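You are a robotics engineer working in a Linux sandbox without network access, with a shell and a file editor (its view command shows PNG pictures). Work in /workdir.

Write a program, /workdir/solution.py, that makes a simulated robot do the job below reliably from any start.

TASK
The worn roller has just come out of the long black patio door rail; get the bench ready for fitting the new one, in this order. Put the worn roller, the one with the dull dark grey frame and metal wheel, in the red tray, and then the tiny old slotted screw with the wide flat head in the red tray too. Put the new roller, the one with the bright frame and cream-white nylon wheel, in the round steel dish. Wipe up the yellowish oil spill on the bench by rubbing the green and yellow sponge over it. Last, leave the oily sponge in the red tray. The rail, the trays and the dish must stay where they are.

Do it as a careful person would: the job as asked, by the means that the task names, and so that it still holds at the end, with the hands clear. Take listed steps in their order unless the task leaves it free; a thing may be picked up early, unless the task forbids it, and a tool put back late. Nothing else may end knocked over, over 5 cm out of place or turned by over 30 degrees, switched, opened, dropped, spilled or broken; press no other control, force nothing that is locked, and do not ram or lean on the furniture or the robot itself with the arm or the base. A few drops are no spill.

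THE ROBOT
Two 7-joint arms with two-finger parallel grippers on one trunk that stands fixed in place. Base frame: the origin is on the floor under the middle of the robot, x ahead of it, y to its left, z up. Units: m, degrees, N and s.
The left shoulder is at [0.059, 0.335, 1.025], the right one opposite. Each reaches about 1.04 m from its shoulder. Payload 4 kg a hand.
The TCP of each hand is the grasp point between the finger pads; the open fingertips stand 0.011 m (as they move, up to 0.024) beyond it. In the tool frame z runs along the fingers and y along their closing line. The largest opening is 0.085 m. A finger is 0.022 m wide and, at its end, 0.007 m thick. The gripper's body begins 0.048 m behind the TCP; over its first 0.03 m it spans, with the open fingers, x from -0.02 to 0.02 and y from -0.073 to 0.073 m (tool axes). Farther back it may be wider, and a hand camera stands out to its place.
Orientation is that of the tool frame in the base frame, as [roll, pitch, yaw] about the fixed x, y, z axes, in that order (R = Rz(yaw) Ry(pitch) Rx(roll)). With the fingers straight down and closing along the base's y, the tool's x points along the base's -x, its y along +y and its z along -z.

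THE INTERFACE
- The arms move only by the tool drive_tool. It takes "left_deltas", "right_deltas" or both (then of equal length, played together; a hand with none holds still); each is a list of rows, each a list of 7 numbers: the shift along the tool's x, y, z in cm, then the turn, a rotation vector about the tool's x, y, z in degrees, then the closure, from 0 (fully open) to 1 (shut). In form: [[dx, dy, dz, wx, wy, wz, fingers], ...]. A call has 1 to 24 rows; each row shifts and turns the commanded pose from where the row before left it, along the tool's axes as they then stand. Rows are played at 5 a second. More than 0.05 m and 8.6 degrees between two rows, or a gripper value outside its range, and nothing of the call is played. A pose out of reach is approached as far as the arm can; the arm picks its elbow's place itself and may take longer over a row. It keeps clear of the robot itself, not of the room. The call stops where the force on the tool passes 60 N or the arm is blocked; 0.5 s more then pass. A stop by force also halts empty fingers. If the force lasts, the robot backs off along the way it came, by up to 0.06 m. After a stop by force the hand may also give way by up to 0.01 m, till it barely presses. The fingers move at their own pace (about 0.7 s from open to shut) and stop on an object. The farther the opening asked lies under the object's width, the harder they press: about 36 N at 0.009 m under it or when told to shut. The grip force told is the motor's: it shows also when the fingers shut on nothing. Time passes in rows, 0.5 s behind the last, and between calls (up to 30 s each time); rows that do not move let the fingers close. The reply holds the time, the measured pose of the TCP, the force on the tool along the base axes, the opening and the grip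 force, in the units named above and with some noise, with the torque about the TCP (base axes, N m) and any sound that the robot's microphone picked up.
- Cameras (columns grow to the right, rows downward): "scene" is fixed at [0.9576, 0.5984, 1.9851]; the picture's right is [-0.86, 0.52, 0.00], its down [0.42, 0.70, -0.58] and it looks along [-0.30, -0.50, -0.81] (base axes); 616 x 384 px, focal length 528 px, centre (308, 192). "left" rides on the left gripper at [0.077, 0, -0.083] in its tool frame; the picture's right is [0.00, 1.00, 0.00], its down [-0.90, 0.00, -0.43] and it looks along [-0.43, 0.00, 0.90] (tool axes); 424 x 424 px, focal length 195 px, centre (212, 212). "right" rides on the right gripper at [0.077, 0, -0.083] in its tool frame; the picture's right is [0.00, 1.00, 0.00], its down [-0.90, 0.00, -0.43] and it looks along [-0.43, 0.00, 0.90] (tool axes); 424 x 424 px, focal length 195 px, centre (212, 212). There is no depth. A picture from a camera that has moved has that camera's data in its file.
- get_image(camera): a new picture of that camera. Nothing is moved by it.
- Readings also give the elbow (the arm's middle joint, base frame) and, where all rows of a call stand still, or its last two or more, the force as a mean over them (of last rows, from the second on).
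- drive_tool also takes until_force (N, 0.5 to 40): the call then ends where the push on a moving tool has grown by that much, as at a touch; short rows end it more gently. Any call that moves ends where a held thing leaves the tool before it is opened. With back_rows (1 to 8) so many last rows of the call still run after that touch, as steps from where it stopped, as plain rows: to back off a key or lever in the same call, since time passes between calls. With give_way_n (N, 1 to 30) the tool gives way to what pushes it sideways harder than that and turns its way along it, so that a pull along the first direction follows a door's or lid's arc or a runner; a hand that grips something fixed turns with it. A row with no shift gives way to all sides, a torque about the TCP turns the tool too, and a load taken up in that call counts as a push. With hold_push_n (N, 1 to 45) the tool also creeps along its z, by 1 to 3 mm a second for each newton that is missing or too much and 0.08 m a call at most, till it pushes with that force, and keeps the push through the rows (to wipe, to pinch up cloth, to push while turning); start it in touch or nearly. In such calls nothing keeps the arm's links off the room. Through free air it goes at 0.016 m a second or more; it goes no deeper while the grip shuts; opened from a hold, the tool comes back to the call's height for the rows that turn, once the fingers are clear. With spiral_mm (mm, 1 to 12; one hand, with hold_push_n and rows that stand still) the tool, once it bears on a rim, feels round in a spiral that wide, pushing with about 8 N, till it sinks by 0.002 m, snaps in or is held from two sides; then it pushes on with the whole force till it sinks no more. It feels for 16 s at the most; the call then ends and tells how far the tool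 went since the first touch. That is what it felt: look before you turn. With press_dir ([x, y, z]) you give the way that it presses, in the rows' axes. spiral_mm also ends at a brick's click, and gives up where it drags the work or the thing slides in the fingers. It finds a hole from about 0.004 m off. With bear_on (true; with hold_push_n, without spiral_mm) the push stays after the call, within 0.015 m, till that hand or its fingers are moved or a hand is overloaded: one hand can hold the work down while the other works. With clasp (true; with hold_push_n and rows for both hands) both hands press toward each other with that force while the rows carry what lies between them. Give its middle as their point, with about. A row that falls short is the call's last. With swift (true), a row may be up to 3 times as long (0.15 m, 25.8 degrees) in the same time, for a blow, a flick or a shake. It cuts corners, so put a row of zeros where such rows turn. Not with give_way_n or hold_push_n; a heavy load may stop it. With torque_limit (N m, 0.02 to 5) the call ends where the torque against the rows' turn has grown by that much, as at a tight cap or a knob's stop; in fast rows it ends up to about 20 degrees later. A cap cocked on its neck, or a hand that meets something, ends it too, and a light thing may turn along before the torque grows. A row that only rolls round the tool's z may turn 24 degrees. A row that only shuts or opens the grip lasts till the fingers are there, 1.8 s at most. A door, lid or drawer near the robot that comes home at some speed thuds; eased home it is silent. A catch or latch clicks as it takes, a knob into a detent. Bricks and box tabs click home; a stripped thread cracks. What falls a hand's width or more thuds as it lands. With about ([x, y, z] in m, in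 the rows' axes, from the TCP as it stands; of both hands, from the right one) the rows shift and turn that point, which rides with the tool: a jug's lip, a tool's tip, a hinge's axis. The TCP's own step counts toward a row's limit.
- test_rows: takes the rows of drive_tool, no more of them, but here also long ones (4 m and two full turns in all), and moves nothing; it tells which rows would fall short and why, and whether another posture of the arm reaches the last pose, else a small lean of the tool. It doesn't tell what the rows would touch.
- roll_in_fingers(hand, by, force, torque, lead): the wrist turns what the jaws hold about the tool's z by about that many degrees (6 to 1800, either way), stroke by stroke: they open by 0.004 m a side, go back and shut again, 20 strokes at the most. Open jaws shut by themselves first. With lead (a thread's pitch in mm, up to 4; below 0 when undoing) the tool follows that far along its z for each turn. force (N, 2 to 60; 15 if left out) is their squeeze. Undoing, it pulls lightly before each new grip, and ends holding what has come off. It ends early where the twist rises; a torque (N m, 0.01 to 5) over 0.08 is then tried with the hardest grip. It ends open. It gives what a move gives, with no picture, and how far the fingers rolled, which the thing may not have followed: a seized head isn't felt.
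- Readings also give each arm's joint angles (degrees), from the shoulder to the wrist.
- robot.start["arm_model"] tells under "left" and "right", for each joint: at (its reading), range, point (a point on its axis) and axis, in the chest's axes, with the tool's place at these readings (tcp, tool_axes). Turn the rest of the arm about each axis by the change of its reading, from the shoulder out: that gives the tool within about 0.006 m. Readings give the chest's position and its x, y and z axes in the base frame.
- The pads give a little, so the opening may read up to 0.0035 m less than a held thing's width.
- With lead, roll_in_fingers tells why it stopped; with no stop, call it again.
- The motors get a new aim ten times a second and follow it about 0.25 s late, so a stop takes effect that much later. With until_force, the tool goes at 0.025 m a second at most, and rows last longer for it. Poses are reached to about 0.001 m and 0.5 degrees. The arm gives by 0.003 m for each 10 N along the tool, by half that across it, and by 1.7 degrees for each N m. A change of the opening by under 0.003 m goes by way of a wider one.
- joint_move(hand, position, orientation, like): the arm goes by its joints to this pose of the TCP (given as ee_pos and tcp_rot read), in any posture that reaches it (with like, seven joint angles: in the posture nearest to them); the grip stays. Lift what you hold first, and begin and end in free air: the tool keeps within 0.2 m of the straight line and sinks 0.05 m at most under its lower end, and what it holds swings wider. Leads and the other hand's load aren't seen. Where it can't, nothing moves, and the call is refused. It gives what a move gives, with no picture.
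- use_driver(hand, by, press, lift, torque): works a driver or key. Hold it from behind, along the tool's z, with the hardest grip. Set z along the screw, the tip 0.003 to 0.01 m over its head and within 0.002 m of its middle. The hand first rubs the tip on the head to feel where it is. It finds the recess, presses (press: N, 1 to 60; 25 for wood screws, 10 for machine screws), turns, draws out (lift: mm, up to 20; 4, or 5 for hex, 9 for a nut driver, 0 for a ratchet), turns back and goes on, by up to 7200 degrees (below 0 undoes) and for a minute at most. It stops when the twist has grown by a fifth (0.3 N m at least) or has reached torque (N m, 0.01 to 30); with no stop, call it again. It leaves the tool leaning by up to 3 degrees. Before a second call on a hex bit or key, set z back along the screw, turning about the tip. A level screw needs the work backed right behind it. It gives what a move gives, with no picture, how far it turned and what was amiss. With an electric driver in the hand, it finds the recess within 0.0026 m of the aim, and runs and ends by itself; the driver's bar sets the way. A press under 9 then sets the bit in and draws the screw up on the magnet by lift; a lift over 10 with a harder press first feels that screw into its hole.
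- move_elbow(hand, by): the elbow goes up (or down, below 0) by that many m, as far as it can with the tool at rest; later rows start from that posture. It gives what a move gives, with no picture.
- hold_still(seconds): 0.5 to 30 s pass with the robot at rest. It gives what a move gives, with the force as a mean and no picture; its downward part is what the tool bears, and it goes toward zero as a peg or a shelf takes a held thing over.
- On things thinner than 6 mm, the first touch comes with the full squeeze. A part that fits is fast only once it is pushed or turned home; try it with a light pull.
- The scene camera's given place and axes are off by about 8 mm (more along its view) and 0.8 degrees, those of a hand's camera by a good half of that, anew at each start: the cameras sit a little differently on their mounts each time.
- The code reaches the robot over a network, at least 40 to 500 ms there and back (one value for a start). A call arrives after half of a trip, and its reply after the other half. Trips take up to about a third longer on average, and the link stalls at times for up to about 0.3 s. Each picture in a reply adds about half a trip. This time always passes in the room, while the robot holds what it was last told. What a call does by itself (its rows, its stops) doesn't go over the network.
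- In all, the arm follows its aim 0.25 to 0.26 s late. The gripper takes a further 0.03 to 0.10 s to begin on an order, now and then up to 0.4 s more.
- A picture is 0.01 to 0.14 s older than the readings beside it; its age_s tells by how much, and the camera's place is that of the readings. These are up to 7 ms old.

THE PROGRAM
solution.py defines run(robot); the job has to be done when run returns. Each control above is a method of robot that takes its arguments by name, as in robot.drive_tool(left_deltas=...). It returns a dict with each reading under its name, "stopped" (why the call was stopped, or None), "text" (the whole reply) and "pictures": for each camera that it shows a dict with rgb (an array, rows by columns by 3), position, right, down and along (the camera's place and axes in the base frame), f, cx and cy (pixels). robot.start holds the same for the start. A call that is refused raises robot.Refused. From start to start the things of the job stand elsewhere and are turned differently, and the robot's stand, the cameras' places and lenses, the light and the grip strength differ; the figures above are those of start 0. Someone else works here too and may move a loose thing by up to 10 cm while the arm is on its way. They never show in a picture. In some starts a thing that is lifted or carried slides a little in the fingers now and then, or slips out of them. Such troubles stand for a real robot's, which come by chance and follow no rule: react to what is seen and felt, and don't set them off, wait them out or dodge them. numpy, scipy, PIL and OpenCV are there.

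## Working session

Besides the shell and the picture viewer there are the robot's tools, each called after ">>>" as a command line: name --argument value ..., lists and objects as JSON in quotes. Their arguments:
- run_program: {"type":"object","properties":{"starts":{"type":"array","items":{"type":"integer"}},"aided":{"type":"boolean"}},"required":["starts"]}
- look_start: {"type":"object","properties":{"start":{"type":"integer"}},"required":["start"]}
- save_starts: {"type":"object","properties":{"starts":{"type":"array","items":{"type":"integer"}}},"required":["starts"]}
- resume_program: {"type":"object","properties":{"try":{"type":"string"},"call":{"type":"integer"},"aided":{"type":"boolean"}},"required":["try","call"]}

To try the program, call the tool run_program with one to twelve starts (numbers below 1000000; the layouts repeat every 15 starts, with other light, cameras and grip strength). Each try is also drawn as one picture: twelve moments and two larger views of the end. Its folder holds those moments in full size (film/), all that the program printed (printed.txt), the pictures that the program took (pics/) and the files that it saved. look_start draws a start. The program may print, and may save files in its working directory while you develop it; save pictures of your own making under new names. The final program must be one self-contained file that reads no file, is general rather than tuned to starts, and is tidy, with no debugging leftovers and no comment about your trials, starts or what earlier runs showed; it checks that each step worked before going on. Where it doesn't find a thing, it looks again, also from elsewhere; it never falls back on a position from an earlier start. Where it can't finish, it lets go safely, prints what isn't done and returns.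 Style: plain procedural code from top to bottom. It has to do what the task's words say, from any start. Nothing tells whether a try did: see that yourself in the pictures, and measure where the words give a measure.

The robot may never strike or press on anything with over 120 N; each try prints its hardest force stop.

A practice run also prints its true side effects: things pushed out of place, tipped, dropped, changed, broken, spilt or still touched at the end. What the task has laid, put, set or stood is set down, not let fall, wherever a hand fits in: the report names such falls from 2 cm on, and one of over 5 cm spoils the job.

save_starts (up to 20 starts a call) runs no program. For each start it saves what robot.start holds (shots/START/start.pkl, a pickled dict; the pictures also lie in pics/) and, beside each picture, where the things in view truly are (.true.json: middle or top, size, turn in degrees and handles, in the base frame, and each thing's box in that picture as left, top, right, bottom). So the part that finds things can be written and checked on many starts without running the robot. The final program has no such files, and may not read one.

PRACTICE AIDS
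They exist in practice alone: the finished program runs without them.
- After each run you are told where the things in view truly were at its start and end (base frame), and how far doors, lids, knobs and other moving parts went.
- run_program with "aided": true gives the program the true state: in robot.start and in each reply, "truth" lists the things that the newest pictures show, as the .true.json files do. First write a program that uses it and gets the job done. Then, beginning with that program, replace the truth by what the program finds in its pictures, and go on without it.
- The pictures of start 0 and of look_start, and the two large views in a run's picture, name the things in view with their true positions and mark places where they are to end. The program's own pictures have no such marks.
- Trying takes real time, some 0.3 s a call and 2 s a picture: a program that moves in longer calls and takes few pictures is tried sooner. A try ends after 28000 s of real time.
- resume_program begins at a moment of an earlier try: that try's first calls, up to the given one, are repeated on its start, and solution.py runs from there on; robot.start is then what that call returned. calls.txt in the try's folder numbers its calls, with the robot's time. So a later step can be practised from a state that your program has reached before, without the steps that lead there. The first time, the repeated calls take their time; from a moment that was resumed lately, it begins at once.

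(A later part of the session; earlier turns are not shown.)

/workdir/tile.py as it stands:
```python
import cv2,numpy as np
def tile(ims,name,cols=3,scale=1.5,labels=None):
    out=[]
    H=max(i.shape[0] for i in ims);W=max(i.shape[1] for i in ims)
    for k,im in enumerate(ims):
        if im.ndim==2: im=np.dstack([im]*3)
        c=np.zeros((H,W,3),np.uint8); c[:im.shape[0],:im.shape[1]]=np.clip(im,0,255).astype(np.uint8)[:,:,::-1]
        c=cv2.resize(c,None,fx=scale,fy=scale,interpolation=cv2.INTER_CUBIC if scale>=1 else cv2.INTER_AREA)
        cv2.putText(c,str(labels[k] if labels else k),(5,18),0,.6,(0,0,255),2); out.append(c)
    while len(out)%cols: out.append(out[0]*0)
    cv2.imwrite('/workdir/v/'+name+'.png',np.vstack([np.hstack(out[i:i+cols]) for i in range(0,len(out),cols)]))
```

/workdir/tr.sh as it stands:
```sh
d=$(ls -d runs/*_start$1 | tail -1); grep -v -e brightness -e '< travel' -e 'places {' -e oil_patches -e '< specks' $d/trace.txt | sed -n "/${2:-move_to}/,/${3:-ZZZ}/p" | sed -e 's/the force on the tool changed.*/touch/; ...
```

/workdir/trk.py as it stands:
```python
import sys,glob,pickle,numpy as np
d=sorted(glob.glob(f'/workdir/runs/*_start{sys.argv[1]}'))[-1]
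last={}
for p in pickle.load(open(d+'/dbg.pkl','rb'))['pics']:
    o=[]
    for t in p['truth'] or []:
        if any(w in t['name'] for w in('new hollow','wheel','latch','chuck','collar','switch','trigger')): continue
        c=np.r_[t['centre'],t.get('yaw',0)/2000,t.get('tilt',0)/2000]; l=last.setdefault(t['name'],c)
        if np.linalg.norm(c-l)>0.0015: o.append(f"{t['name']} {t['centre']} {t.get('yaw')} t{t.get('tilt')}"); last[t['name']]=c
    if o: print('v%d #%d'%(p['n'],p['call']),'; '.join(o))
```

```bash
cd /workdir; cat src/6_look.py; sh tr.sh 551101 'move_to sponge' | head -90
```

```text
# ---------------------------------------------------------------- getting to know the bench

def find_work_area():
    """The middle of the work and the way the bench faces, roughly, from the fixed camera."""
    ahead = np.array([0.65, 0.0, state["bench"]])
    state.update(centre=ahead, facing=0.0)
    view = make_view("scene", state["robot"].get_image(camera="scene")["pictures"]["scene"])
    for tray in outline_places("red tray", [view], ahead, 0.85, state["bench"]):
        spills = [patch.mean(0) for patch in oil_patches([view], tray["at"], 0.4, 0.001)]
        state["centre"] = min(spills, key=lambda point: apart(point, tray["at"]), default=(tray["at"] + ahead) / 2)
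        toward = bearing(state["centre"])
        state["facing"] = toward + (tray["yaw"] - toward + 45) % 90 - 45


def survey(height):
    """Pictures of the whole work area by both hands."""
    views = []
    for hand in HANDS:
        side = side_of(hand)
        set_opening(hand, WIDE_OPEN)
        for ahead, aside, turn, pitch in SURVEY:
            eye = state["centre"] + spin(state["facing"]) @ [ahead, side * aside - 0.01, height]
            views.append(look_from(hand, eye, side * turn, pitch))
    return views


def guess_bench_height(views):
    """The bench height at which the views agree best on the red tray's rim."""
    grid = level_grid(state["centre"], SEARCH_RADIUS, 0.005, state["bench"])
    for patch in patches(share(views, "red", grid)[0] > 0.6, grid, 100)[:1]:
        fits = [fit for rise in np.arange(-0.06, 0.061, 0.005)
                for fit in outline_places("red tray", views, patch.mean(0), 0.06, state["bench"] + rise)]
        if fits:
            return max(fits, key=lambda fit: fit["score"])["at"][2]
    return state["bench"]


def find_things(views):
    """Notes where everything is. Returns the names of what the views do not show."""
    state["centre"][2] = state["bench"]
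    centre, places = state["centre"], state["places"]
    fixtures = {name: next((place for place in outline_places(name, views, centre, SEARCH_RADIUS, state["bench"])
                            if place["score"] > SHAPES[name]["least"]), None) for name in ("red tray", "dish")}
    fixtures["rail"] = find_rail(views)
    if not all(fixtures.values()):
        return [name for name, place in fixtures.items() if not place]
    places.clear()
    places.update(fixtures)
    places["board"] = dict(places["rail"], at=placed(places["rail"], [RAIL_OVERHANG + 0.075, -0.009])[0])
    state["scrap"] = [local(places["red tray"], lump)[:, :2] for lump in lumps_in_tray(views)]
    for name in ("blue tray", "sponge", "screwdriver", "new roller", "worn roller"):
        place = spot(name, views, centre, SEARCH_RADIUS)
        if place:
            places[name] = place
    missing = [name for name in ("sponge", "new roller", "worn roller") if name not in places]
    spills = oil_patches(without_things(views), centre, 0.25, 0.0006)
    if not spills:
        return missing + ["oil spill"]
    state["spill"] = min(spills, key=lambda patch: apart(patch.mean(0), centre))
    state["clutter"] = map_clutter(views)
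    state["specks"] = lone_specks(views, centre, SEARCH_RADIUS)
    build_map()
    return missing


def feel_bench(views):
    """The bench's height, by touching it where it is bare."""
    hand, grid = state["working"], map_grid()
    bare = cv2.GaussianBlur(abs(edge_field(views, "light", grid + np.float32(0.01 * UP), MAP_CELL)), (0, 0), 1.5) < 0.15
    space = np.minimum(state["map"][1], cv2.distanceTransform(bare.astype(np.uint8), cv2.DIST_L2, 5) * MAP_CELL)
    for _, point in state["specks"]:
        space = np.minimum(space, np.linalg.norm(grid - point, axis=-1) - 0.02)
    space[(np.linalg.norm(grid - shoulder(hand), axis=-1) > 0.68) | ~on_bench(grid, 0.08)] = 0
    worth = np.minimum(space, 0.06) - 0.02 * np.linalg.norm(grid - state["centre"], axis=-1)
    point = grid.reshape(-1, 3)[worth.argmax()] + finger_reach(0) * UP
    touch = np.r_[point, outward(hand, point), 0]
    state["opening"][hand] = 0.0
    travel(hand, shifted(touch, 0.02 * UP))
    if not go(hand, shifted(touch, -0.025 * UP), 0.0025, until_force=4):
        raise GiveUp("the bench is not where it was seen")
    height = pose_of(hand)[2] - finger_reach(0)
    go(hand, shifted(touch, 0.07 * UP), 0.03)
    return height


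def get_to_know_bench():
    for hand in HANDS:
        park(hand)
    find_work_area()
    views = [make_view(hand, state["robot"].start["pictures"][hand]) for hand in HANDS]
    for height in (0.27, 0.34, 0.23):
        views += survey(height)
        for _ in range(2):
            state["mount"] = {}
            state["mount"] = calibrate([make_view(view["camera"], view["picture"]) for view in views])
            views = [make_view(view["camera"], view["picture"]) for view in views]
            before, state["bench"] = state["bench"], guess_bench_height(views[2:])
            if abs(before - state["bench"]) < 0.012:
                break
        missing = find_things(views[2:])
        if state["map"] is not None:
            state["bench"] = feel_bench(views[2:])
            missing = find_things(views[2:])
        if not missing:
            return
    raise GiveUp("not found: " + ", ".join(missing))


def note_place(name, place):
    """Notes that the thing, with all that lies in it, has been moved to this place."""
    places = state["places"]
    known = places[name]
    if name == "red tray":
        place = dict(place, yaw=known["yaw"] + wrap(2 * (place["yaw"] - known["yaw"])) / 2)
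    for other in [other for other in GRIPS if other in places and container_at(places[other]["at"]) == name]:
        *offset, height = local(known, places[other]["at"])
        places[other] = dict(places[other], at=placed(place, offset, height)[0],
                             yaw=places[other]["yaw"] + place["yaw"] - known["yaw"])
    places[name] = place
    clear_clutter(name, place)


def watchful_look(hand, *left_out):
    """A picture, in which the things round about are checked too, as somebody may have moved one."""
    view = look(hand)
    for name in SHAPES:
        known = state["places"].get(name)
        if name in ("screw", *left_out) or not known or apart(known["at"], view["eye"]) > 0.3:
            continue
        sure = SHAPES[name]["least"] + 0.08
        seen = spot(name, [view], known["at"], 0.008)
        if not seen or seen["score"] < sure:
            seen = spot(name, [view], known["at"], 0.12)
        slant = apart(known["at"], view["eye"]) / (view["eye"][2] - state["bench"])
        if seen and seen["score"] > sure and apart(seen["at"], known["at"]) > 0.005 + 0.016 * slant:
            note_place(name, seen)
    return view


def look_round(point, height, turns):
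    """Pictures of this point from several sides."""
    hand = state["working"]
    if not state["held"] and (hand is None or apart(shoulder(hand), point) > 0.75):
        hand = nearest_hand(point)
    build_map()
    views = []
    for turn in turns:
        offset = spin(outward(hand, point) + turn) @ [0.3 * height, 0, height]
        views.append(look_from(hand, np.r_[point[:2], state["bench"]] + offset, turn / 2))
    return views


def search(name, centre):
    """Finds a thing anew that is not where it was last seen: first round about, then all over the bench."""
    views = look_round(centre, 0.24, (-80, 80))
    place = spot(name, views, centre, 0.19)
    for height in (0.27, 0.22):
        if not place:
            views += survey(height)
            place = spot(name, views, centre, 0.19) or spot(name, views, state["centre"], SEARCH_RADIUS)
    if not place and name != "screw":               # views do not agree on a thing that lies askew
        glimpses = [spot(name, [view], view["eye"], 0.19) for view in views]
        place = max(filter(None, glimpses), key=lambda glimpse: glimpse["score"], default=None)
    if place:
        clear_clutter(name, place)
        return place
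    if name == "screw":
        return sweep_under_rail()
    raise GiveUp(f"the {name} is nowhere to be seen")


def look_before(name, hand, pose, opening=WIDE_OPEN):
    """A picture of the thing from this pose, with the fingers out of the way if there is room."""
    build_map()
    state["opening"][hand] = WIDE_OPEN if room(posed(hand_points(WIDE_OPEN), pose)) > 0.005 else opening
    travel(hand, pose)
    return watchful_look(hand, name)


def seen_again(name, views):
    """Brings the thing's place up to date. Returns whether it still is where it was."""
    place = state["places"][name]
    pixel = project(views[-1], place["at"][None, None] + 0.012 * UP)
    if name == "screw" and not sight(without_things(views[-1:], name, container_at(place["at"]))[0], pixel, 1):
        return True
    seen = spot(name, views[-1:], place["at"], 0.015)
    if seen and len(views) > 1 and apart(seen["at"], place["at"]) < 0.004:
        seen = spot(name, views, seen["at"], 0.008) or seen
    state["places"][name] = seen or search(name, place["at"])
    return bool(seen)


def identify_screw(candidates):
    """Looks closely at these specks, and round them, till it sees the screw. Returns its place, or None."""
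    fallen = None
    for _, point in candidates[:4]:
        place = spot("screw", look_round(point, 0.19, (-80, 80)), point, 0.12)
        if place and place["score"]:
            return place
        fallen = fallen or place
    return fallen


> move_to sponge red tray
 > deliver red tray
 > check_container red tray
 #124 left 9 t 300.1 [0.3192, 0.6851, 0.9713] F [-0.5, 0.3, -0.4] w 0.0417 g 5.6 
 #125 pic v28 left
 < spot red tray [v28] [0.3958 0.707 0.8596] 0.008 => {at=[0.3959 0.7067 0.8596] score=0.4547 yaw=135} 
 < spot blue tray [v28] [0.6206 0.6996 0.8596] 0.008 => None 
 < spot blue tray [v28] [0.6206 0.6996 0.8596] 0.12 => None 
 < spot worn roller [v28] [0.4167 0.6829 0.8636] 0.008 => {at=[0.4171 0.6828 0.8636] score=0.5285 yaw=14.12} 
 < spot red tray [v28] [0.3958 0.707 0.8596] 0.012 => {at=[0.3959 0.7067 0.8596] score=0.4547 yaw=135} 
 < check_container => None (26.0s)
 > set_down [ 0.3777 0.7247 0.8997 405.013 4.0002]
 #126 left 5 t 302.5 [0.3774, 0.7262, 0.9437] F [0.4, 0.0, -0.7] w 0.0417 g 6.0 
 #127 left 1 uf=6 t 303.4 [0.3778, 0.7237, 0.9445] F [0.1, 0.4, -0.1] w 0.0417 g 5.0 
 #128 left 7 uf=4 t 305.5 [0.3789, 0.7242, 0.9127] F [0.1, -0.3, 0.2] w 0.0417 g 5.6 
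 #129 left 9 uf=3 t 307.6 [0.3781, 0.7241, 0.9037] F [-0.6, 0.5, 1.5] w 0.0417 g 6.2  row 7 : touch
 #130 left 1 t 308.5 [0.3785, 0.7246, 0.9044] F [0.2, 0.3, 0.9] w 0.0417 g 6.0 
 #131 left 5 t 310.4 [0.3783, 0.7248, 0.9043] F [0.2, -0.2, 0.1] w 0.0692 g 0.1 
 > part_from_sponge left [ 0.3781 0.7241 0.9037 44.9 4. ]
 #132 left 4 t 311.9 [0.3781, 0.7234, 0.9286] F [0.2, 0.8, -0.6] w 0.0692 g 0.0 
 #133 pic v29 left
 < sponge_comes_along left => False (4.1s)
 < part_from_sponge => None (18.5s)
 #134 left 3 t 313.4 [0.3786, 0.7244, 0.9649] F [0.0, -1.2, -0.2] w 0.0692 g 0.1 
 < set_down => None (92.7s)
 < deliver => None (119.1s)
 > look_after sponge
 #135 left 3 t 314.9 [0.3788, 0.7245, 0.964] F [0.2, 0.0, -1.3] w 0.0851 g 0.0 
 #136 pic v30 left
 < spot red tray [v30] [0.3958 0.707 0.8596] 0.008 => None 
 < spot red tray [v30] [0.3958 0.707 0.8596] 0.12 => None 
 < spot blue tray [v30] [0.6206 0.6996 0.8596] 0.008 => None 
 < spot blue tray [v30] [0.6206 0.6996 0.8596] 0.12 => None 
 < spot worn roller [v30] [0.4167 0.6829 0.8636] 0.008 => {at=[0.4184 0.6812 0.8636] score=0.3279 yaw=13} 
 < spot worn roller [v30] [0.4167 0.6829 0.8636] 0.12 => {at=[0.4184 0.6812 0.8636] score=0.3279 yaw=13} 
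 < spot sponge [v30] [0.3778 0.7247 0.8676] 0.035 => None 
 > search sponge [0.3778 0.7247 0.8676]
 #137 left 7 t 317.9 [0.3872, 0.6872, 0.9995] F [0.1, 0.4, -0.4] w 0.0851 g 0.2 
 #138 pic v31 left
 #139 left 14 t 321.6 [0.3388, 0.7269, 0.9985] F [0.2, -0.7, -0.8] w 0.0851 g 0.0 
 #140 pic v32 left
 < spot sponge [v31,v32] [0.3778 0.7247 0.8676] 0.19 => None 
 #141 left 12 t 325.1 [0.3594, 0.4548, 1.1646] F [-0.5, 0.2, 0.3] w 0.0851 g 0.1 
 #142 right 19 t 329.8 [0.5172, 0.1985, 1.0214] F [-0.4, -0.4, 0.1] w 0.0851 g 0.1 
 #143 pic v33 right
 #144 right 13 t 333.4 [0.6307, 0.2396, 1.0151] F [0.3, -0.3, 0.0] w 0.0851 g 0.1 
 #145 pic v34 right
 #146 right 7 t 335.9 [0.6324, 0.3359, 1.0183] F [0.2, -0.1, -0.3] w 0.0851 g 0.1 
 #147 pic v35 right
 #148 right 8 t 338.4 [0.4601, 0.3156, 1.015] F [0.1, -0.6, -0.1] w 0.0851 g 0.2 
 #149 pic v36 right
 #150 right 11 t 341.6 [0.4161, 0.3253, 1.0181] F [0.5, 0.6, 0.0] w 0.0851 g 0.1 
 #151 pic v37 right
 #152 right 21 t 346.7 [0.3577, -0.4588, 1.1644] F [0.7, 0.1, 0.5] w 0.0851 g 0.0 
 #153 left 12 t 349.8 [0.2216, 0.4848, 1.023] F [1.0, 0.1, 0.4] w 0.0851 g 0.0 
 #154 pic v38 left
 #155 left 13 t 353.4 [0.2997, 0.6948, 1.0284] F [0.9, 0.2, 0.7] w 0.0851 g 0.1 
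 #156 pic v39 left
 #157 left 7 t 355.7 [0.5222, 0.7634, 1.0201] F [-0.7, 0.8, 0.7] w 0.0851 g 0.2 
 #158 pic v40 left
 #159 left 8 t 358.2 [0.488, 0.4943, 1.0309] F [-0.2, 0.5, -0.5] w 0.0851 g 0.1 
 #160 pic v41 left
 #161 left 13 t 361.8 [0.3296, 0.3945, 1.0211] F [-0.3, -1.5, -0.2] w 0.0851 g 0.0 
 #162 pic v42 left
 < spot sponge [v31,v32,v33,v34,v35] [0.3778 0.7247 0.8676] 0.19 => None 
 < spot sponge [v31,v32,v33,v34,v35] [0.5167 0.5116 0.8596] 0.45 => None 
 #163 left 6 t 364.6 [0.3598, 0.4555, 1.1639] F [-0.3, 0.1, 0.1] w 0.0851 g 0.0 
 #164 right 19 t 369.3 [0.5159, 0.2032, 0.9684] F [0.3, -0.5, -0.2] w 0.0851 g 0.0 
 #165 pic v43 right
 #166 right 14 t 373.2 [0.6451, 0.2603, 0.9689] F [0.1, 1.2, 0.3] w 0.0851 g 0.1 
 #167 pic v44 right
 #168 right 7 t 375.6 [0.6541, 0.3616, 0.9687] F [-1.2, 0.3, 0.6] w 0.0851 g 0.0 
 #169 pic v45 right
 #170 right 8 t 378.2 [0.4793, 0.3322, 0.9648] F [0.4, 0.0, 0.2] w 0.0851 g 0.0 
 #171 pic v46 right
 #172 right 11 t 381.4 [0.4165, 0.3238, 0.9676] F [0.1, 0.2, 0.0] w 0.0851 g 0.0 
 #173 pic v47 right
 #174 right 22 t 386.8 [0.3591, -0.4558, 1.1666] F [0.6, 0.1, -0.2] w 0.0851 g 0.0 
 #175 left 11 t 389.6 [0.2222, 0.47, 0.98] F [0.7, 0.0, -0.3] w 0.0851 g 0.1 
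 #176 pic v48 left
 #177 left 13 t 393.4 [0.3005, 0.6911, 0.978] F [-0.4, 0.5, -0.4] w 0.0851 g 0.0 
 #178 pic v49 left
 #179 left 7 t 395.9 [0.5219, 0.7639, 0.9701] F [0.0, 0.8, -0.5] w 0.0851 g 0.1 
 #180 pic v50 left
 #181 left 8 t 398.5 [0.4903, 0.492, 0.9806] F [-0.6, -1.0, 0.1] w 0.0851 g 0.2 
 #182 pic v51 left
 #183 left 13 t 402.0 [0.3106, 0.3955, 0.9792] F [0.0, -0.1, -0.2] w 0.0851 g 0.1 
 #184 pic v52 left
 < spot sponge [v31,v32,v33,v34,v35] [0.3778 0.7247 0.8676] 0.19 => None 
 < spot sponge [v31,v32,v33,v34,v35] [0.5167 0.5116 0.8596] 0.45 => None 
```

```bash
cd /workdir; python trk.py 551101 | tail -20; python dbg.py 551101 28 29 30 31 32 39; cat dbg.py
```

```text
v13 #43 worn door roller [0.342, 0.725, 0.941] -12.0 t0
v14 #51 worn door roller [0.417, 0.684, 0.871] 14.0 t0
v19 #72 old slotted screw [0.341, 0.652, 0.944] -155.0 t1
v20 #81 old slotted screw [0.438, 0.722, 0.872] -154.0 t0
v23 #96 new nylon roller [0.46, 0.301, 0.94] -19.0 t0
v24 #104 new nylon roller [0.544, 0.271, 0.871] -16.0 t0
v27 #123 sponge [0.431, 0.491, 0.947] None tNone
v28 #125 sponge [0.323, 0.686, 0.947] None tNone
v29 #133 worn door roller [0.418, 0.683, 0.871] 15.0 t0; sponge [0.375, 0.731, 0.893] None tNone
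v30 #136 sponge [0.369, 0.742, 0.93] None tNone
v31 #138 sponge [0.394, 0.74, 0.907] None tNone
import pickle,glob,sys,time
from clean import *
import clean
from tile import tile
np.set_printoptions(precision=4,suppress=True,linewidth=200)
def rundir(r): return sorted(glob.glob(f'/workdir/runs/{r}' if '_' in str(r) else f'/workdir/runs/*_start{r}'))[-1]
_C={}
def D(r):
    if r not in _C: _C.clear(); _C[r]=pickle.load(open(rundir(r)+'/dbg.pkl','rb'))
    return _C[r]
def V(r,n,restore=True):
    d=D(r); p=d['pics'][n]
    if restore:
        state.update(d['state']); m=state['mount']; state.update(pickle.loads(p['state'])); state['mount']=m; state['reading']=p['reading']; state['map']=None
    return make_view(p['cam'],p,p.get('width',0.085),p.get('load',np.zeros((0,3))))
def show(r,ns,cols=4,scale=1,mask=False):
    ims=[]
    for n in ns:
        v=V(r,n); im=v['picture']['rgb'].copy()
        if mask: im[cv2.morphologyEx(v['free'],cv2.MORPH_GRADIENT,np.ones((2,2)))>0]=(0,255,0)
        ims.append(im)
    tile(ims,'o1',cols,scale,list(ns))
if __name__=='__main__':
    ns=[int(x) for x in sys.argv[2:]]; show(sys.argv[1],ns,min(4,len(ns)),1 if len(ns)<=8 else 0.8,True)
def allruns(first=16): return [r.split('/')[-1] for r in sorted(glob.glob('/workdir/runs/*_start*')) if int(r.split('/')[-1][:3])>=first and glob.glob(r+'/dbg.pkl') and 'guess_bench' in open(r+'/trace.txt').read()]
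def truth(r,n,key):
    ps=D(r)['pics']
    for p in [ps[n]]+ps[:n][::-1]+ps[n:]:
        for t in p['truth'] or []:
            if key in t['name']: return np.array(t['centre'])
def pmap(f,xs):
    import multiprocessing as mp; cv2.setNumThreads(1)
    with mp.Pool(int(__import__('os').cpu_count() and len(__import__('os').sched_getaffinity(0)))) as P: return P.map(f,xs,1)
```

View /workdir/v/o1.png

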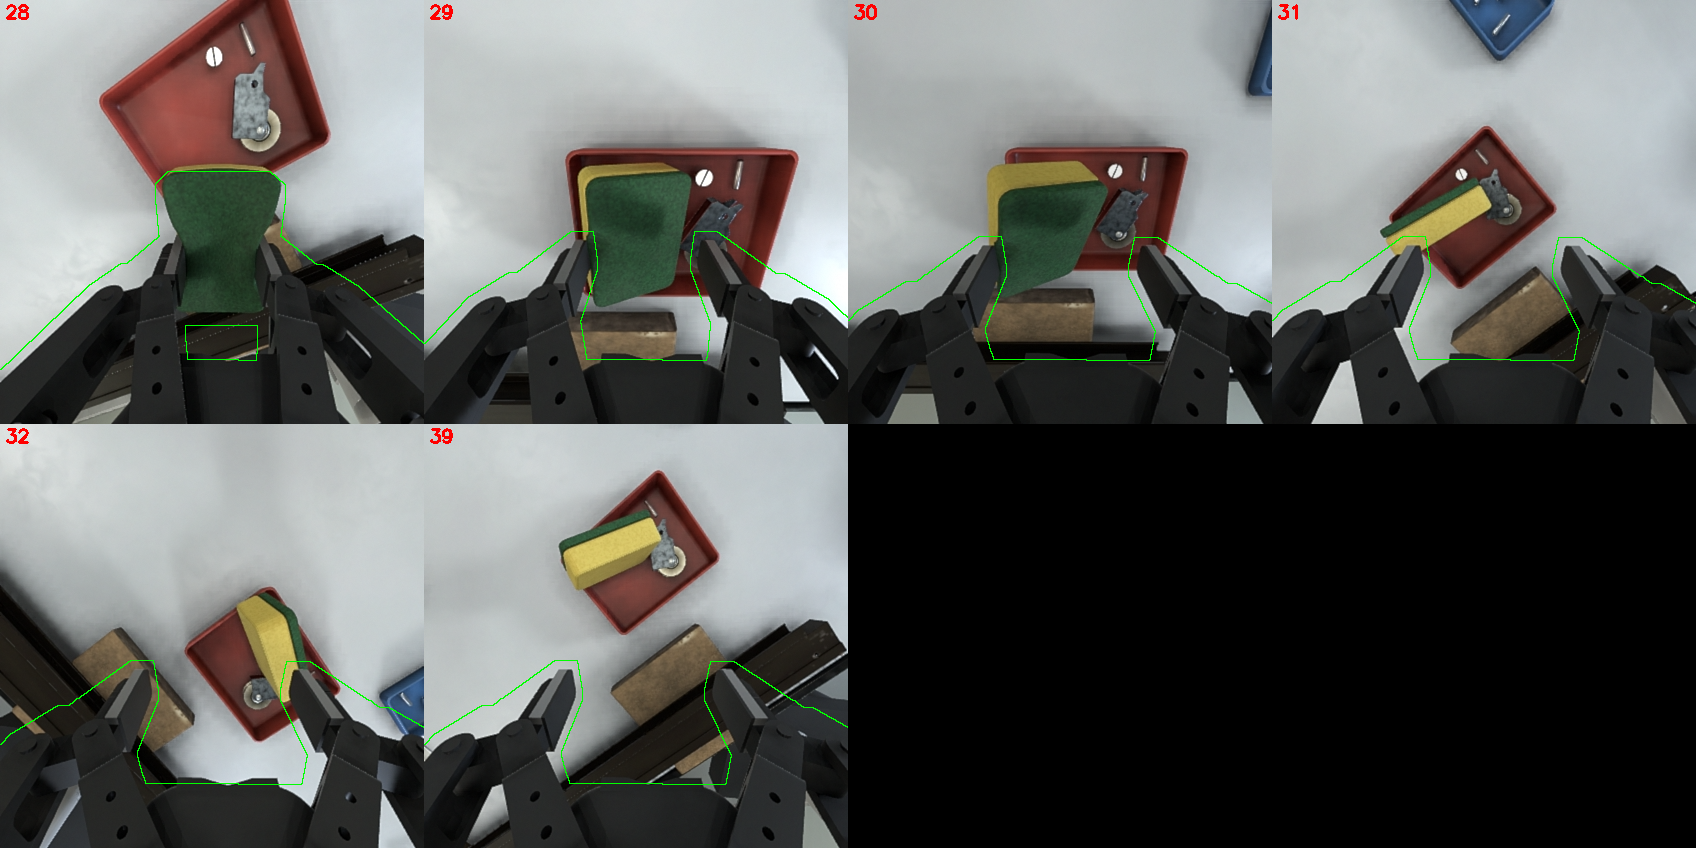

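```bash
cd /workdir; sh tr.sh 551101 'wipe_spill' 'move_to sponge' | grep -v 'spot ' | head -60; echo; sh tr.sh 151 'wipe_spill' 'move_to sponge' | grep -v 'spot ' | head -40; ls -d runs/*_start* | awk -F_start '{ if ($2 % 15 == 1) print $0}'; cat tr.sh; cat bexp.sh; cat exphead.py; cat exp.py
```

```text
runs/008_start1
runs/018_start1
runs/026_start121
runs/027_start121
runs/028_start136
runs/032_start151
runs/033_start151
runs/034_start151
runs/035_start151
runs/036_start180886
runs/036_start70006
runs/039_start551101
d=$(ls -d runs/*_start$1 | tail -1); grep -v -e brightness -e '< travel' -e 'places {' -e oil_patches -e '< specks' $d/trace.txt | sed -n "/${2:-move_to}/,/${3:-ZZZ}/p" | sed -e 's/the force on the tool changed.*/touch/; s/  */ /g; s/until_force/uf/; s/ drive//; s/stopped in//; s/(\w* hand)//; s/side=1 //' | cut -c1-170
cat src/*.py debug.py exphead.py exp.py > solution.py

def _restore(robot,d,n):
    d=_pk.load(open('/workdir/runs/'+d+'/dbg.pkl','rb')); state.update(d['state']); state.update(_pk.loads(d['pics'][n]['state'])); state.update(robot=robot,reading=d['pics'][n]['reading']); build_map()
def _tr(robot,name,cam='scene'):
    t=[t for t in robot.get_image(camera=cam)['truth'] if t['name'].endswith(name)]
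    return [(x['centre'],x.get('yaw'),x.get('tilt'),x.get('size')) for x in t]
def run(robot):
    _restore(robot,'037_start214',25)
    state['reading']=robot.start; state['held']=None; h='right'; state['opening'][h]=0.07
    p=pose_of(h); A=tool_axes(p); pl=state['places']['new roller']
    s=-np.sign(spin(pl['yaw'])[:,1]@A[:,1])*pl['side']
    for k in range(3):
        q=shifted(p,-s*A[:,1]*(0.0125+0.003*k))
        go(h,shifted(q,-0.01*A[:,0]+0.003*s*A[:,1]),0.004); go(h,shifted(q,-0.01*A[:,0]-0.002*s*A[:,1]),0.002)
        go(h,shifted(q,0.01*A[:,0]-0.005*s*A[:,1]),0.01); go(h,shifted(q,0.01*A[:,0]+0.003*s*A[:,1]),0.004)
    go(h,shifted(p,0.06*UP))
```

```bash
cd /workdir; cat src/4_motion.py; cat src/3_map.py
```

```text
# ---------------------------------------------------------------- moving the hands

def shoulder(hand):
    chest, axes = np.array(state["reading"]["chest position"]), np.array(state["reading"]["chest axes"])
    return chest + np.array([0.059, 0.335 * side_of(hand), 0]) @ axes


def side_of(hand):
    return 1 if hand == "left" else -1


def outward(hand, point):
    return bearing(point[:2] - shoulder(hand)[:2])


def nearest_hand(point):
    return min(HANDS, key=lambda hand: apart(shoulder(hand), point))


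def pose_of(hand):
    axes = axes_of(hand)
    return np.r_[state["reading"][hand + "_ee_pos"], wrap(bearing(axes[:, 1]) + 90), bearing([-axes[2, 2], axes[2, 0]])]


def axes_of(hand):
    return Rotation.from_euler("xyz", state["reading"][hand + "_tcp_rot"], degrees=True).as_matrix()


def width_of(hand):
    return float(np.clip(state["reading"][hand + "_width"], 0, WIDE_OPEN))


def load_of(hand):
    held = state["held"]
    return held["cloud"] if held and held["hand"] == hand else np.zeros((0, 3))


def grips_something(hand, name):
    return width_of(hand) > GRIPS[name]["least"] and state["reading"][hand + "_grasp_force"] > 1.2


def wrist_offset(hand, pose):
    return pose[:3] - TOOL_LENGTH * tool_axes(pose)[:, 2] - shoulder(hand)


def reachable(hand, pose):
    """Whether the arm, with its elbow up, can take this pose."""
    wrist = wrist_offset(hand, pose)
    span = np.linalg.norm(wrist)
    if not 0.3 < span < LONGEST_SPAN or abs(wrap(pose[3] - bearing(wrist))) > 158:
        return False
    ahead = wrist / span
    above = (UP - ahead * ahead[2]) / np.sqrt(1 - ahead[2] ** 2)
    droop = np.arccos((span ** 2 + FOREARM ** 2 - UPPER_ARM ** 2) / (2 * span * FOREARM))
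    bend = np.degrees(np.arccos((ahead * np.cos(droop) - above * np.sin(droop)) @ tool_axes(pose)[:, 2]))
    return bend < 110


def within_reach(hand, pose):
    """The pose, drawn toward the shoulder as far as the arm's length demands."""
    wrist = wrist_offset(hand, pose)
    allowed = np.sqrt(max(LONGEST_SPAN ** 2 - wrist[2] ** 2, 0.01))
    return shifted(pose, wrist * [1, 1, 0] * min(0.0, allowed / np.hypot(*wrist[:2]) - 1))


def steps_between(hand, start, goal, step):
    """Poses from the start to the goal; the wrist turns the way that keeps it from its stops."""
    first, last = (outward(hand, pose) for pose in (start, goal))
    change = goal - start
    change[3] = wrap(last - first) + wrap(goal[3] - last) - wrap(start[3] - first)
    count = int(max(np.linalg.norm(change[:3]) / step, np.hypot(*change[3:]) / 7.5)) + 1
    return [within_reach(hand, start + change * k / count) for k in range(1, count + 1)]


def drive(hand, poses, **options):
    """Takes the hand through the poses, one a row. Returns whether a touch or a block ended that early."""
    position, axes, rows = pose_of(hand)[:3], axes_of(hand), []
    for pose in poses:
        turn = Rotation.from_matrix(axes.T @ tool_axes(pose)).as_rotvec(degrees=True)
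        shift = (pose[:3] - position) @ axes
        parts = int(max(np.linalg.norm(shift) / 0.049, np.linalg.norm(turn) / 8.5)) + 1
        rows += [np.r_[shift * 100, turn] / parts] * parts
        position, axes = pose[:3], tool_axes(pose)
    return any(play(hand, rows[k:k + 24], **options) for k in range(0, len(rows), 24))


def play(hand, rows, **options):
    closure = 1 - state["opening"][hand] / WIDE_OPEN
    deltas = [[*map(float, row), float(closure)] for row in rows]
    state["reading"] = state["robot"].drive_tool(**{hand + "_deltas": deltas}, **options)
    held = state["held"]
    if held and held["hand"] == hand and not grips_something(hand, held["name"]):
        raise Slipped
    return state["reading"]["stopped"] is not None


def set_opening(hand, width, rows=1):
    """Opens or closes the fingers; the more rows, the more gently."""
    width = float(np.clip(width, 0, WIDE_OPEN))
    if width == state["opening"][hand]:
        return
    widths = [*np.linspace(width_of(hand), width, rows + 1)[1:], width, width]
    state["opening"][hand] = width
    state["reading"] = state["robot"].drive_tool(
        **{hand + "_deltas": [[0.0] * 6 + [float(1 - w / WIDE_OPEN)] for w in widths]})


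def go(hand, goal, step=0.015, **options):
    return drive(hand, steps_between(hand, pose_of(hand), goal, step), **options)


def press(hand, poses, force):
    """Takes the hand through the poses while it bears down with this force."""
    return drive(hand, poses, hold_push_n=force, press_dir=(-UP @ axes_of(hand)).tolist())


def settle(hand, goal):
    """Takes out what the last move has left of the way to the goal."""
    for _ in range(2):
        if np.linalg.norm(pose_of(hand)[:3] - within_reach(hand, goal)[:3]) > 0.0012:
            go(hand, goal, 0.005, until_force=6)


def hand_cloud(hand):
    return np.vstack([hand_points(round(width_of(hand), 2)), hand_points(state["opening"][hand]), load_of(hand)])


def travel(hand, goal):
    """Takes the hand to the goal, no higher over the things between than is safe."""
    if state["working"] not in (None, hand):
        park(state["working"])
    state["working"] = hand
    goal, cloud = within_reach(hand, goal), hand_cloud(hand)
    for _ in range(3):
        start = pose_of(hand)
        for cruise in min(start[2], goal[2]) + np.arange(0, 0.25, 0.01):
            first, last = (within_reach(hand, shifted(pose, UP * max(0, cruise - pose[2]))) for pose in (start, goal))
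            route = [first] + steps_between(hand, first, last, 0.015)
            if all(room(posed(cloud, pose) - 0.015 * UP) > 0.015 for pose in route):
                break
        poses = steps_between(hand, start, first, 0.02) + [first] if first[2] > start[2] else []
        poses += steps_between(hand, first, last, 0.03 if len(load_of(hand)) else 0.04) + [last]
        poses += steps_between(hand, last, goal, 0.02) + [goal] if last[2] > goal[2] else []
        drive(hand, poses)
        miss = pose_of(hand) - goal
        if np.linalg.norm(miss[:3]) < 0.008 and max(abs(wrap(miss[3:]))) < 3:
            return True
    return False


def park(hand):
    point = shoulder(hand) + [0.30, 0.12 * side_of(hand), 0.14]
    travel(hand, np.r_[point, outward(hand, point), 0])
    state["working"] = None


def look(hand):
    picture = state["robot"].get_image(camera=hand)["pictures"][hand]
    return make_view(hand, picture, width_of(hand), load_of(hand))


def look_from(hand, eye, turn, best_pitch=15):
    """A picture downward from this point, or from as near to it as the hand's camera gets."""
    for back in np.arange(0, 0.8, 0.02):
        point = eye + (shoulder(hand) - eye) * [back, back, 0]
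        for pitch in [*range(best_pitch, 50, 5), *range(best_pitch, -1, -5)]:
            pose = np.r_[point, outward(hand, point) + turn, pitch]
            pose = shifted(pose, -tool_axes(pose) @ CAMERA_AT)
            if reachable(hand, pose):
                travel(hand, pose)
                return look(hand)
    return look(hand)


# ---------------------------------------------------------------- the map of what is in the way

def map_grid():
    return level_grid(state["centre"], MAP_HALF, MAP_CELL, state["bench"])


def map_cells(points):
    cells = np.round((points[..., :2] - state["centre"][:2] + MAP_HALF) / MAP_CELL)
    return np.clip(cells, 0, round(2 * MAP_HALF / MAP_CELL)).astype(np.int32)


def map_mask(points, margin=0.0):
    """The map's cells under the convex hull of the points."""
    mask = np.zeros((round(2 * MAP_HALF / MAP_CELL) + 1,) * 2, np.uint8)
    cv2.fillConvexPoly(mask, cv2.convexHull(map_cells(points)), 1)
    return cv2.dilate(mask, disc(margin / MAP_CELL)) > 0


def map_clutter(views):
    """The height of all that stands on the bench and is not one of the known things."""
    grid, places = map_grid(), state["places"]
    clear_views = without_things(views)
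    height = np.zeros(grid.shape[:2], np.float32)
    for z in np.arange(0.003, 0.054, 0.005):
        other, count = share(clear_views, "other", grid + np.float32(z * UP))
        height[(other > (0.4 if z < 0.01 else 0.75)) & (count > 1)] = z + 0.003
    for name in set(places) - {"rail"}:
        height[map_mask(skins(name, places[name])[0], 0.02 if name == "board" else 0.008)] = 0
    height[map_mask(placed(places["rail"], rectangle(0.11, 0.09) + [0.04, 0]))] = 0
    height[~on_bench(grid, 0.012)] = 0
    for patch in patches(height > 0, grid, 1):
        if np.ptp(patch, axis=0).max() < 0.02:
            height[map_mask(patch)] = 0
    height[map_mask(state["spill"], 0.006)] = 0.001
    return height


def clear_clutter(name, place):
    """A thing that was moved during the first look round was taken for clutter at its new place."""
    state["clutter"][map_mask(skins(name, place)[0], SHAPES[name]["top"] / 2) & (state["clutter"] > 0.001)] = 0


def build_map(*left_out):
    """Works out, layer by layer, how far each cell is from the nearest obstacle."""
    grid, places = map_grid(), state["places"]
    height = state["clutter"].copy()
    for name in set(places) - {"rail", *left_out}:
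        x, y, _ = np.moveaxis(local(places[name], grid), -1, 0)
        if name == "red tray":
            inset = np.minimum(TRAY_SIZE[0] / 2 - abs(x), TRAY_SIZE[1] / 2 - abs(y))
            height = np.maximum(height, np.interp(inset, [-0.001, 0.004], [0.03, 0.03], left=0, right=FLOOR))
        elif name == "dish":
            radius = np.hypot(x, y)
            height = np.maximum(height, np.interp(radius, [0.048, 0.069, 0.077], [FLOOR, 0.043, 0.043], right=0))
        else:
            for skin in skins(name, places[name]):
                height = np.maximum(height, map_mask(skin) * (skin[:, 2].max() - state["bench"]))
    for skin in scrap_skins():
        height[map_mask(skin, 0.002)] = SCRAP_HEIGHT
    height = np.maximum(height, LIP * ~on_bench(grid, 0.0))
    under_rail = np.any([map_mask(skin) for skin in skins("rail", places["rail"])], axis=0)
    layers = [np.zeros(height.shape, np.float32)]
    for z in np.arange(MAP_LAYERS) * MAP_CELL:
        solid = (height > z + 1e-4) | (under_rail & (RAIL_GAP - 0.003 < z < RAIL_TOP - 1e-4))
        layers.append(np.minimum(cv2.distanceTransform((~solid).astype(np.uint8), cv2.DIST_L2, 5), 100) * MAP_CELL)
    state["map"] = np.array(layers + [layers[0] + 0.2])


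def room(points):
    """The least level distance from a cloud of points (or from each of several) to an obstacle."""
    if state["map"] is None:
        return np.where(points[..., 2].min(-1) > state["bench"] + 0.1, 0.2, 0.0)
    cells = map_cells(points)
    layers = np.clip((points[..., 2] - state["bench"]) // MAP_CELL + 1, 0, MAP_LAYERS + 1).astype(int)
    return state["map"][layers, cells[..., 1], cells[..., 0]].min(-1, initial=0.2)


def posed(cloud, pose):
    return pose[:3] + cloud @ tool_axes(pose).T


def low_part(points):
    return points[points[:, 2] < state["bench"] + MAP_LAYERS * MAP_CELL]
```

```bash
cd /workdir; cat src/5_plan.py
```

```text
# ---------------------------------------------------------------- planning grips and where to set things down

def pad_pose(point, heading, pitch, width, depth):
    """The pose that has the pads' middle at the point and their lowest corner this far under it."""
    slope = np.tan(np.radians(max(pitch, 0.01)))
    front = min(depth / slope, 0.022 * np.hypot(1, slope) - depth * slope)
    corner = point - spin(heading) @ [(front - depth * slope) / 2, 0, depth]
    pose = np.r_[corner, heading, pitch]
    return shifted(pose, -tool_axes(pose) @ [-0.011, 0, finger_reach(width)])


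def strain(hand, pose):
    """A cost for leaning, twisting and stretching."""
    stretch = ramp(np.linalg.norm(wrist_offset(hand, pose)), LONGEST_SPAN - 0.035, LONGEST_SPAN)
    return 0.5 * pose[4] + abs(wrap(pose[3] - outward(hand, pose))) ** 2 / 900 + 14 * stretch


def tightness(gap):
    return 80 * (1 - ramp(gap, 0.0, 0.012)) ** 3


def possible_grips(name, place, offsets=(0,)):
    """All clear ways to grip the thing, this far off the pads' middle, the cheapest first."""
    grip = GRIPS[name]
    if name == "screw":
        headings, pitches = state["places"]["rail"]["yaw"] + np.arange(0, 360, 15), range(0, 63, 10)
    else:
        headings, pitches = place["yaw"] + np.array([0, 180]), range(0, 63, 4)
    point = placed(place, grip["at"], grip["height"])[0]
    grips = []
    for hand, heading, pitch, offset in product(HANDS, headings, pitches, offsets):
        pose = pad_pose(point + spin(heading) @ [offset, 0, 0], heading, pitch, grip["width"], grip["depth"])
        if not reachable(hand, pose):
            continue
        shut_gap = room(posed(hand_points(grip["width"]), pose))
        effort = strain(hand, pose) + (abs(wrap(heading - pose_of(hand)[3])) / 20 if state["working"] == hand else 8)
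        options = []
        for slack, way in product((0.028, 0.018, 0.01), (-tool_axes(pose)[:, 2], UP)):
            opening = min(grip["width"] + slack, WIDE_OPEN)
            track = np.vstack([np.outer([0, 0.01, 0.02, 0.035, HOVER], way), way * HOVER + 0.025 * UP])
            gap = min(shut_gap, room(low_part(posed(hand_points(opening), pose)) + track[:, None]).min())
            if gap > 0.003:
                options.append(dict(hand=hand, pose=pose, opening=opening, way=way,
                                    cost=effort + tightness(gap) + 800 * (0.028 - slack)))
        grips += sorted(options, key=lambda option: option["cost"])[:1]
    return sorted(grips, key=lambda option: option["cost"])


def holding(name, hand, pose):
    """What is known of the thing once this hand has gripped it in this pose."""
    place, axes = state["places"][name], tool_axes(pose)
    return dict(name=name, hand=hand, pitch=pose[4], turn=place["yaw"] - pose[3], side=place["side"],
                foot=(place["at"] - pose[:3]) @ axes, cloud=(np.vstack(skins(name, place)) - pose[:3]) @ axes)


def carrying_pose(held, point, goal, yaw, dip=0.0):
    """The pose that has this point of the held thing at the goal, with the thing's x turned and dipping so."""
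    pose = np.r_[0, 0, 0, yaw - held["turn"], held["pitch"]]
    in_tool = held["foot"] + spin(yaw) @ point @ tool_axes(pose)
    pose[4] -= dip * np.cos(np.radians(held["turn"]))
    return shifted(pose, goal - tool_axes(pose) @ in_tool)


def landing_spots(name, target, load):
    """Points where the middle of the load may come to lie, and a cost for each."""
    if target == "bench":
        spots = level_grid(state["centre"], 0.3, 0.025, state["bench"]).reshape(-1, 3).astype(float)
        spots = spots[on_bench(spots, 0.12) & (np.linalg.norm(spots - state["spill"].mean(0), axis=1) > 0.1)]
        far = np.min([np.linalg.norm(spots[:, :2] - shoulder(hand)[:2], axis=1) for hand in HANDS], axis=0)
        cost = 400 * np.maximum(far - 0.66, 0) + 60 * np.linalg.norm(spots - state["centre"], axis=1)
        for other in set(GRIPS) & set(state["places"]) - {name, "screwdriver"}:
            cost += 400 * np.maximum(0.15 - np.linalg.norm(spots - state["places"][other]["at"], axis=1), 0)
        return spots, cost
    place = state["places"][target]
    if target == "dish":
        offsets = level_grid([0, 0], 0.015, 0.005, 0).reshape(-1, 3)[:, :2]
        return placed(place, offsets, FLOOR), 600 * np.linalg.norm(offsets, axis=1)
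    # The small things go to the end of the tray that holds scrap already; the other end is kept for the sponge.
    corner = np.where(sum(piece.sum(0) for piece in state["scrap"]) < 0, -1, 1)
    half = np.ptp((load @ spin(place["yaw"]))[:, :2], axis=0) / 2
    offsets = level_grid([0, 0], 0.06, 0.002, 0).reshape(-1, 3)[:, :2]
    offsets = offsets[(abs(offsets) < TRAY_SIZE / 2 - half).all(1)]
    along, across = (offsets * corner).T
    if name == "sponge":
        cost = 300 * (along + 0.04) + 300 * abs(across)
    else:
        cost = 5000 * np.maximum(0.012 + half[0] - along, 0) + 700 * abs(across - (0.036 if name == "screw" else -0.02))
    return placed(place, offsets, FLOOR), cost


def room_round(cloud, origins):
    """The cloud's distance from the nearest obstacle at each of these origins, which are on one level."""
    return room(low_part(cloud + origins[0]) - origins[0] + origins[:, None])


def plan_landing(held, target):
    """The cheapest clear pose in which the held thing rests level in the target, and its cost."""
    hand, grip = held["hand"], GRIPS[held["name"]]
    if target == "home":
        pose = carrying_pose(held, np.zeros(3), state["home"]["at"], state["home"]["yaw"])
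        return (pose, strain(hand, pose)) if apart(pose, within_reach(hand, pose)) < 0.01 else (None, np.inf)
    best, best_cost = None, np.inf
    for heading in state["places"]["red tray"]["yaw"] + np.arange(0, 360, 15):
        turned = np.r_[0, 0, 0, heading, held["pitch"]]
        load = posed(held["cloud"], turned)
        spots, costs = landing_spots(held["name"], target, load)
        if held["name"] == "screwdriver":
            costs = costs + abs(wrap(heading + held["turn"] - state["home"]["yaw"]))
        origins = spots - np.r_[(load.min(0) + load.max(0))[:2] / 2, load[:, 2].min()]
        origins, costs = origins[np.argsort(costs)[:500]], np.sort(costs)[:500]
        if not any(reachable(hand, shifted(turned, origin)) for origin in origins[::20]):
            continue
        released, shut, squeezing = (posed(hand_points(width), turned)
                                     for width in (grip["release"], grip["width"], grip["width"] - 0.005))
        gaps = room_round(np.vstack([released, load + 0.002 * UP]), origins) - (0.012 if target == "bench" else 0)
        least_gaps = room_round(np.vstack([shut, squeezing, load + 0.014 * UP]) + 0.004 * UP, origins)
        if (held["name"], target) == ("sponge", "red tray"):        # it is soft, and may lie over the roller's edge
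            costs = np.where(least_gaps > 0.001, costs + (tightness(gaps) + tightness(least_gaps)) / 2, np.inf)
        else:
            costs = np.where(np.minimum(gaps, least_gaps) > 0.001, costs + tightness(gaps), np.inf)
        for k in np.argsort(costs)[:60]:
            pose = shifted(turned, origins[k])
            if costs[k] < best_cost and reachable(hand, pose) and reachable(hand, shifted(pose, 0.035 * UP)):
                cost = costs[k] + strain(hand, shifted(pose, 0.035 * UP))
                if cost < best_cost:
                    best, best_cost = pose, cost
    return best, best_cost


def plan_sweep(held):
    """Poses that slip the screwdriver's tip under the rail next to the board and sweep it out past the end."""
    hand, rail = held["hand"], state["places"]["rail"]
    fingers = hand_points(GRIPS["screwdriver"]["width"])
    inner, clear = RAIL_OVERHANG - 0.013, RAIL_WIDTH / 2 + 0.015
    poses, gaps = [], []
    for depth in SWEEP_DEPTHS:
        outer = -0.044 + depth / 3
        stations = [[inner, clear], [inner, -depth], [outer, -depth], [outer + 0.012, -depth], [outer + 0.012, clear]]
        stroke = [carrying_pose(held, [SHAFT_LENGTH, 0, 0.0135], tip, rail["yaw"] - 86, 9.5)
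                  for tip in placed(rail, stations, 0.005)]
        gaps += [room(posed(fingers, pose)) for pose in stroke]
        gaps += [room(posed(held["cloud"], pose) + 0.003 * UP) for pose in stroke[2:]]
        poses += stroke
    if all(reachable(hand, pose) for pose in poses) and min(gaps) > 0.003:
        return poses, max(strain(hand, pose) for pose in poses)
    return None, np.inf


def plan_rub(held):
    """Poses that take the held sponge to and fro over the oil, coming from its end."""
    hand = held["hand"]
    fingers = np.vstack([hand_points(GRIPS["sponge"]["squeeze"]), held["cloud"]])
    (x, y), size, yaw = cv2.minAreaRect(state["oil"][:, :2].astype(np.float32))
    strokes = np.array([[1.3, 0], [-1, 0], [-1, 1], [1, 1], [1, -1], [-1, -1], [-1, 0], [1, 0], [-1, 0], [0, 0]])
    best, best_cost = None, np.inf
    for scale, end, heading in product((1, 0.7, 0.4), (0, 180), range(0, 360, 15)):
        area = dict(at=np.array([x, y, state["bench"]]), yaw=yaw + 90 * (size[1] > size[0]) + end, side=1)
        corners = placed(area, strokes * scale * [max(size) / 2 + 0.012, min(size) / 3])
        poses = [carrying_pose(held, np.zeros(3), corner, heading) for corner in corners]
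        if all(reachable(hand, pose) for pose in poses):
            gap = min(room(posed(fingers, pose) + 0.003 * UP) for pose in poses)
            cost = max(strain(hand, pose) for pose in poses) + 3 * tightness(gap - 0.005) - 60 * scale
            if cost < best_cost:
                best, best_cost = poses, cost
    return best


def errand_cost(held, target):
    """What it costs to do with the held thing what is to be done at the target."""
    if target == "rail":
        return plan_sweep(held)[1]
    if target == "oil":
        return plan_landing(held, "red tray")[1] if plan_rub(held) else np.inf
    return plan_landing(held, target)[1]


def plan_grip(name, target):
    """The best grip with which the thing gets to the target, else one that brings it to a handier spot."""
    build_map(name)
    grips = possible_grips(name, state["places"][name])
    if name == "screw" and not grips:
        grips = possible_grips(name, state["places"][name], (-0.0065, 0.0065))
    for goal in (target, "bench"):
        best, best_cost, tried = None, np.inf, set()
        for grip in grips:
            kind = grip["hand"], grip["pose"][4], 0 if name == "screw" else grip["pose"][3]
            if kind in tried or grip["cost"] + 0.5 * grip["pose"][4] > best_cost:
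                continue
            tried.add(kind)
            cost = grip["cost"] + errand_cost(holding(name, grip["hand"], grip["pose"]), goal)
            if cost < best_cost:
                best, best_cost = dict(grip, goal=goal), cost
        if best:
            return best
    return None


def pressing_track(name, place, shift, turn):
    """Poses in which the fingertips, pressing on the thing's top, shift and turn it by so much."""
    top, opening = placed(place, GRIPS[name]["handle"], SHAPES[name]["top"])[0], GRIPS[name]["spread"]
    for pitch, offset, hand in product(range(0, 63, 6), (0, -15, 15, -30, 30), HANDS):
        heading = outward(hand, top) + offset
        first = pad_pose(top, heading, pitch, opening, 0.0005)
        last = pad_pose(top + shift, heading + turn, pitch, opening, 0.0005)
        if reachable(hand, first) and reachable(hand, last):
            track = [first] + steps_between(hand, first, last, 0.007)
            if all(room(posed(hand_points(opening), pose) - 0.004 * UP) > 0.004 for pose in track):
                return hand, track
    return None


def plan_drag(name):
    """A short slide over the bench after which the thing can be gripped well: the hand and its poses."""
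    build_map(name)
    place = state["places"][name]
    slides = [(length, turn, spin(way) @ [length, 0, 0]) for length in (0, 0.03, 0.06, 0.1, 0.15)
              for way in range(0, 360 if length else 1, 20) for turn in (0, -25, 25, -45, 45)]
    bound_for = state["places"]["dish" if name == "new roller" else "red tray"]["at"]
    needed = min(0.008, room(skins(name, place)[0] + 0.001 * UP))
    best, best_cost = None, np.inf
    for length, turn, shift in slides:
        effort = 250 * length + 0.1 * abs(turn)
        stages = [dict(place, at=place["at"] + part * shift, yaw=place["yaw"] + part * turn)
                  for part in np.linspace(0.2, 1, 9)]
        if (effort + 15 > best_cost or not effort or not on_bench(stages[-1]["at"], 0.06)
                or min(room(skins(name, stage)[0] + 0.001 * UP) for stage in stages) < max(needed, 0.002)):
            continue
        pressing = pressing_track(name, place, shift, turn)
        if pressing:
            far = 300 + 1000 * apart(stages[-1]["at"], shoulder(nearest_hand(place["at"])))
            cost = effort + min([far] + [grip["cost"] + 15 * (grip["hand"] != nearest_hand(bound_for))
                                         for grip in possible_grips(name, stages[-1])])
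            if cost < best_cost:
                best, best_cost = pressing, cost
    return best
```

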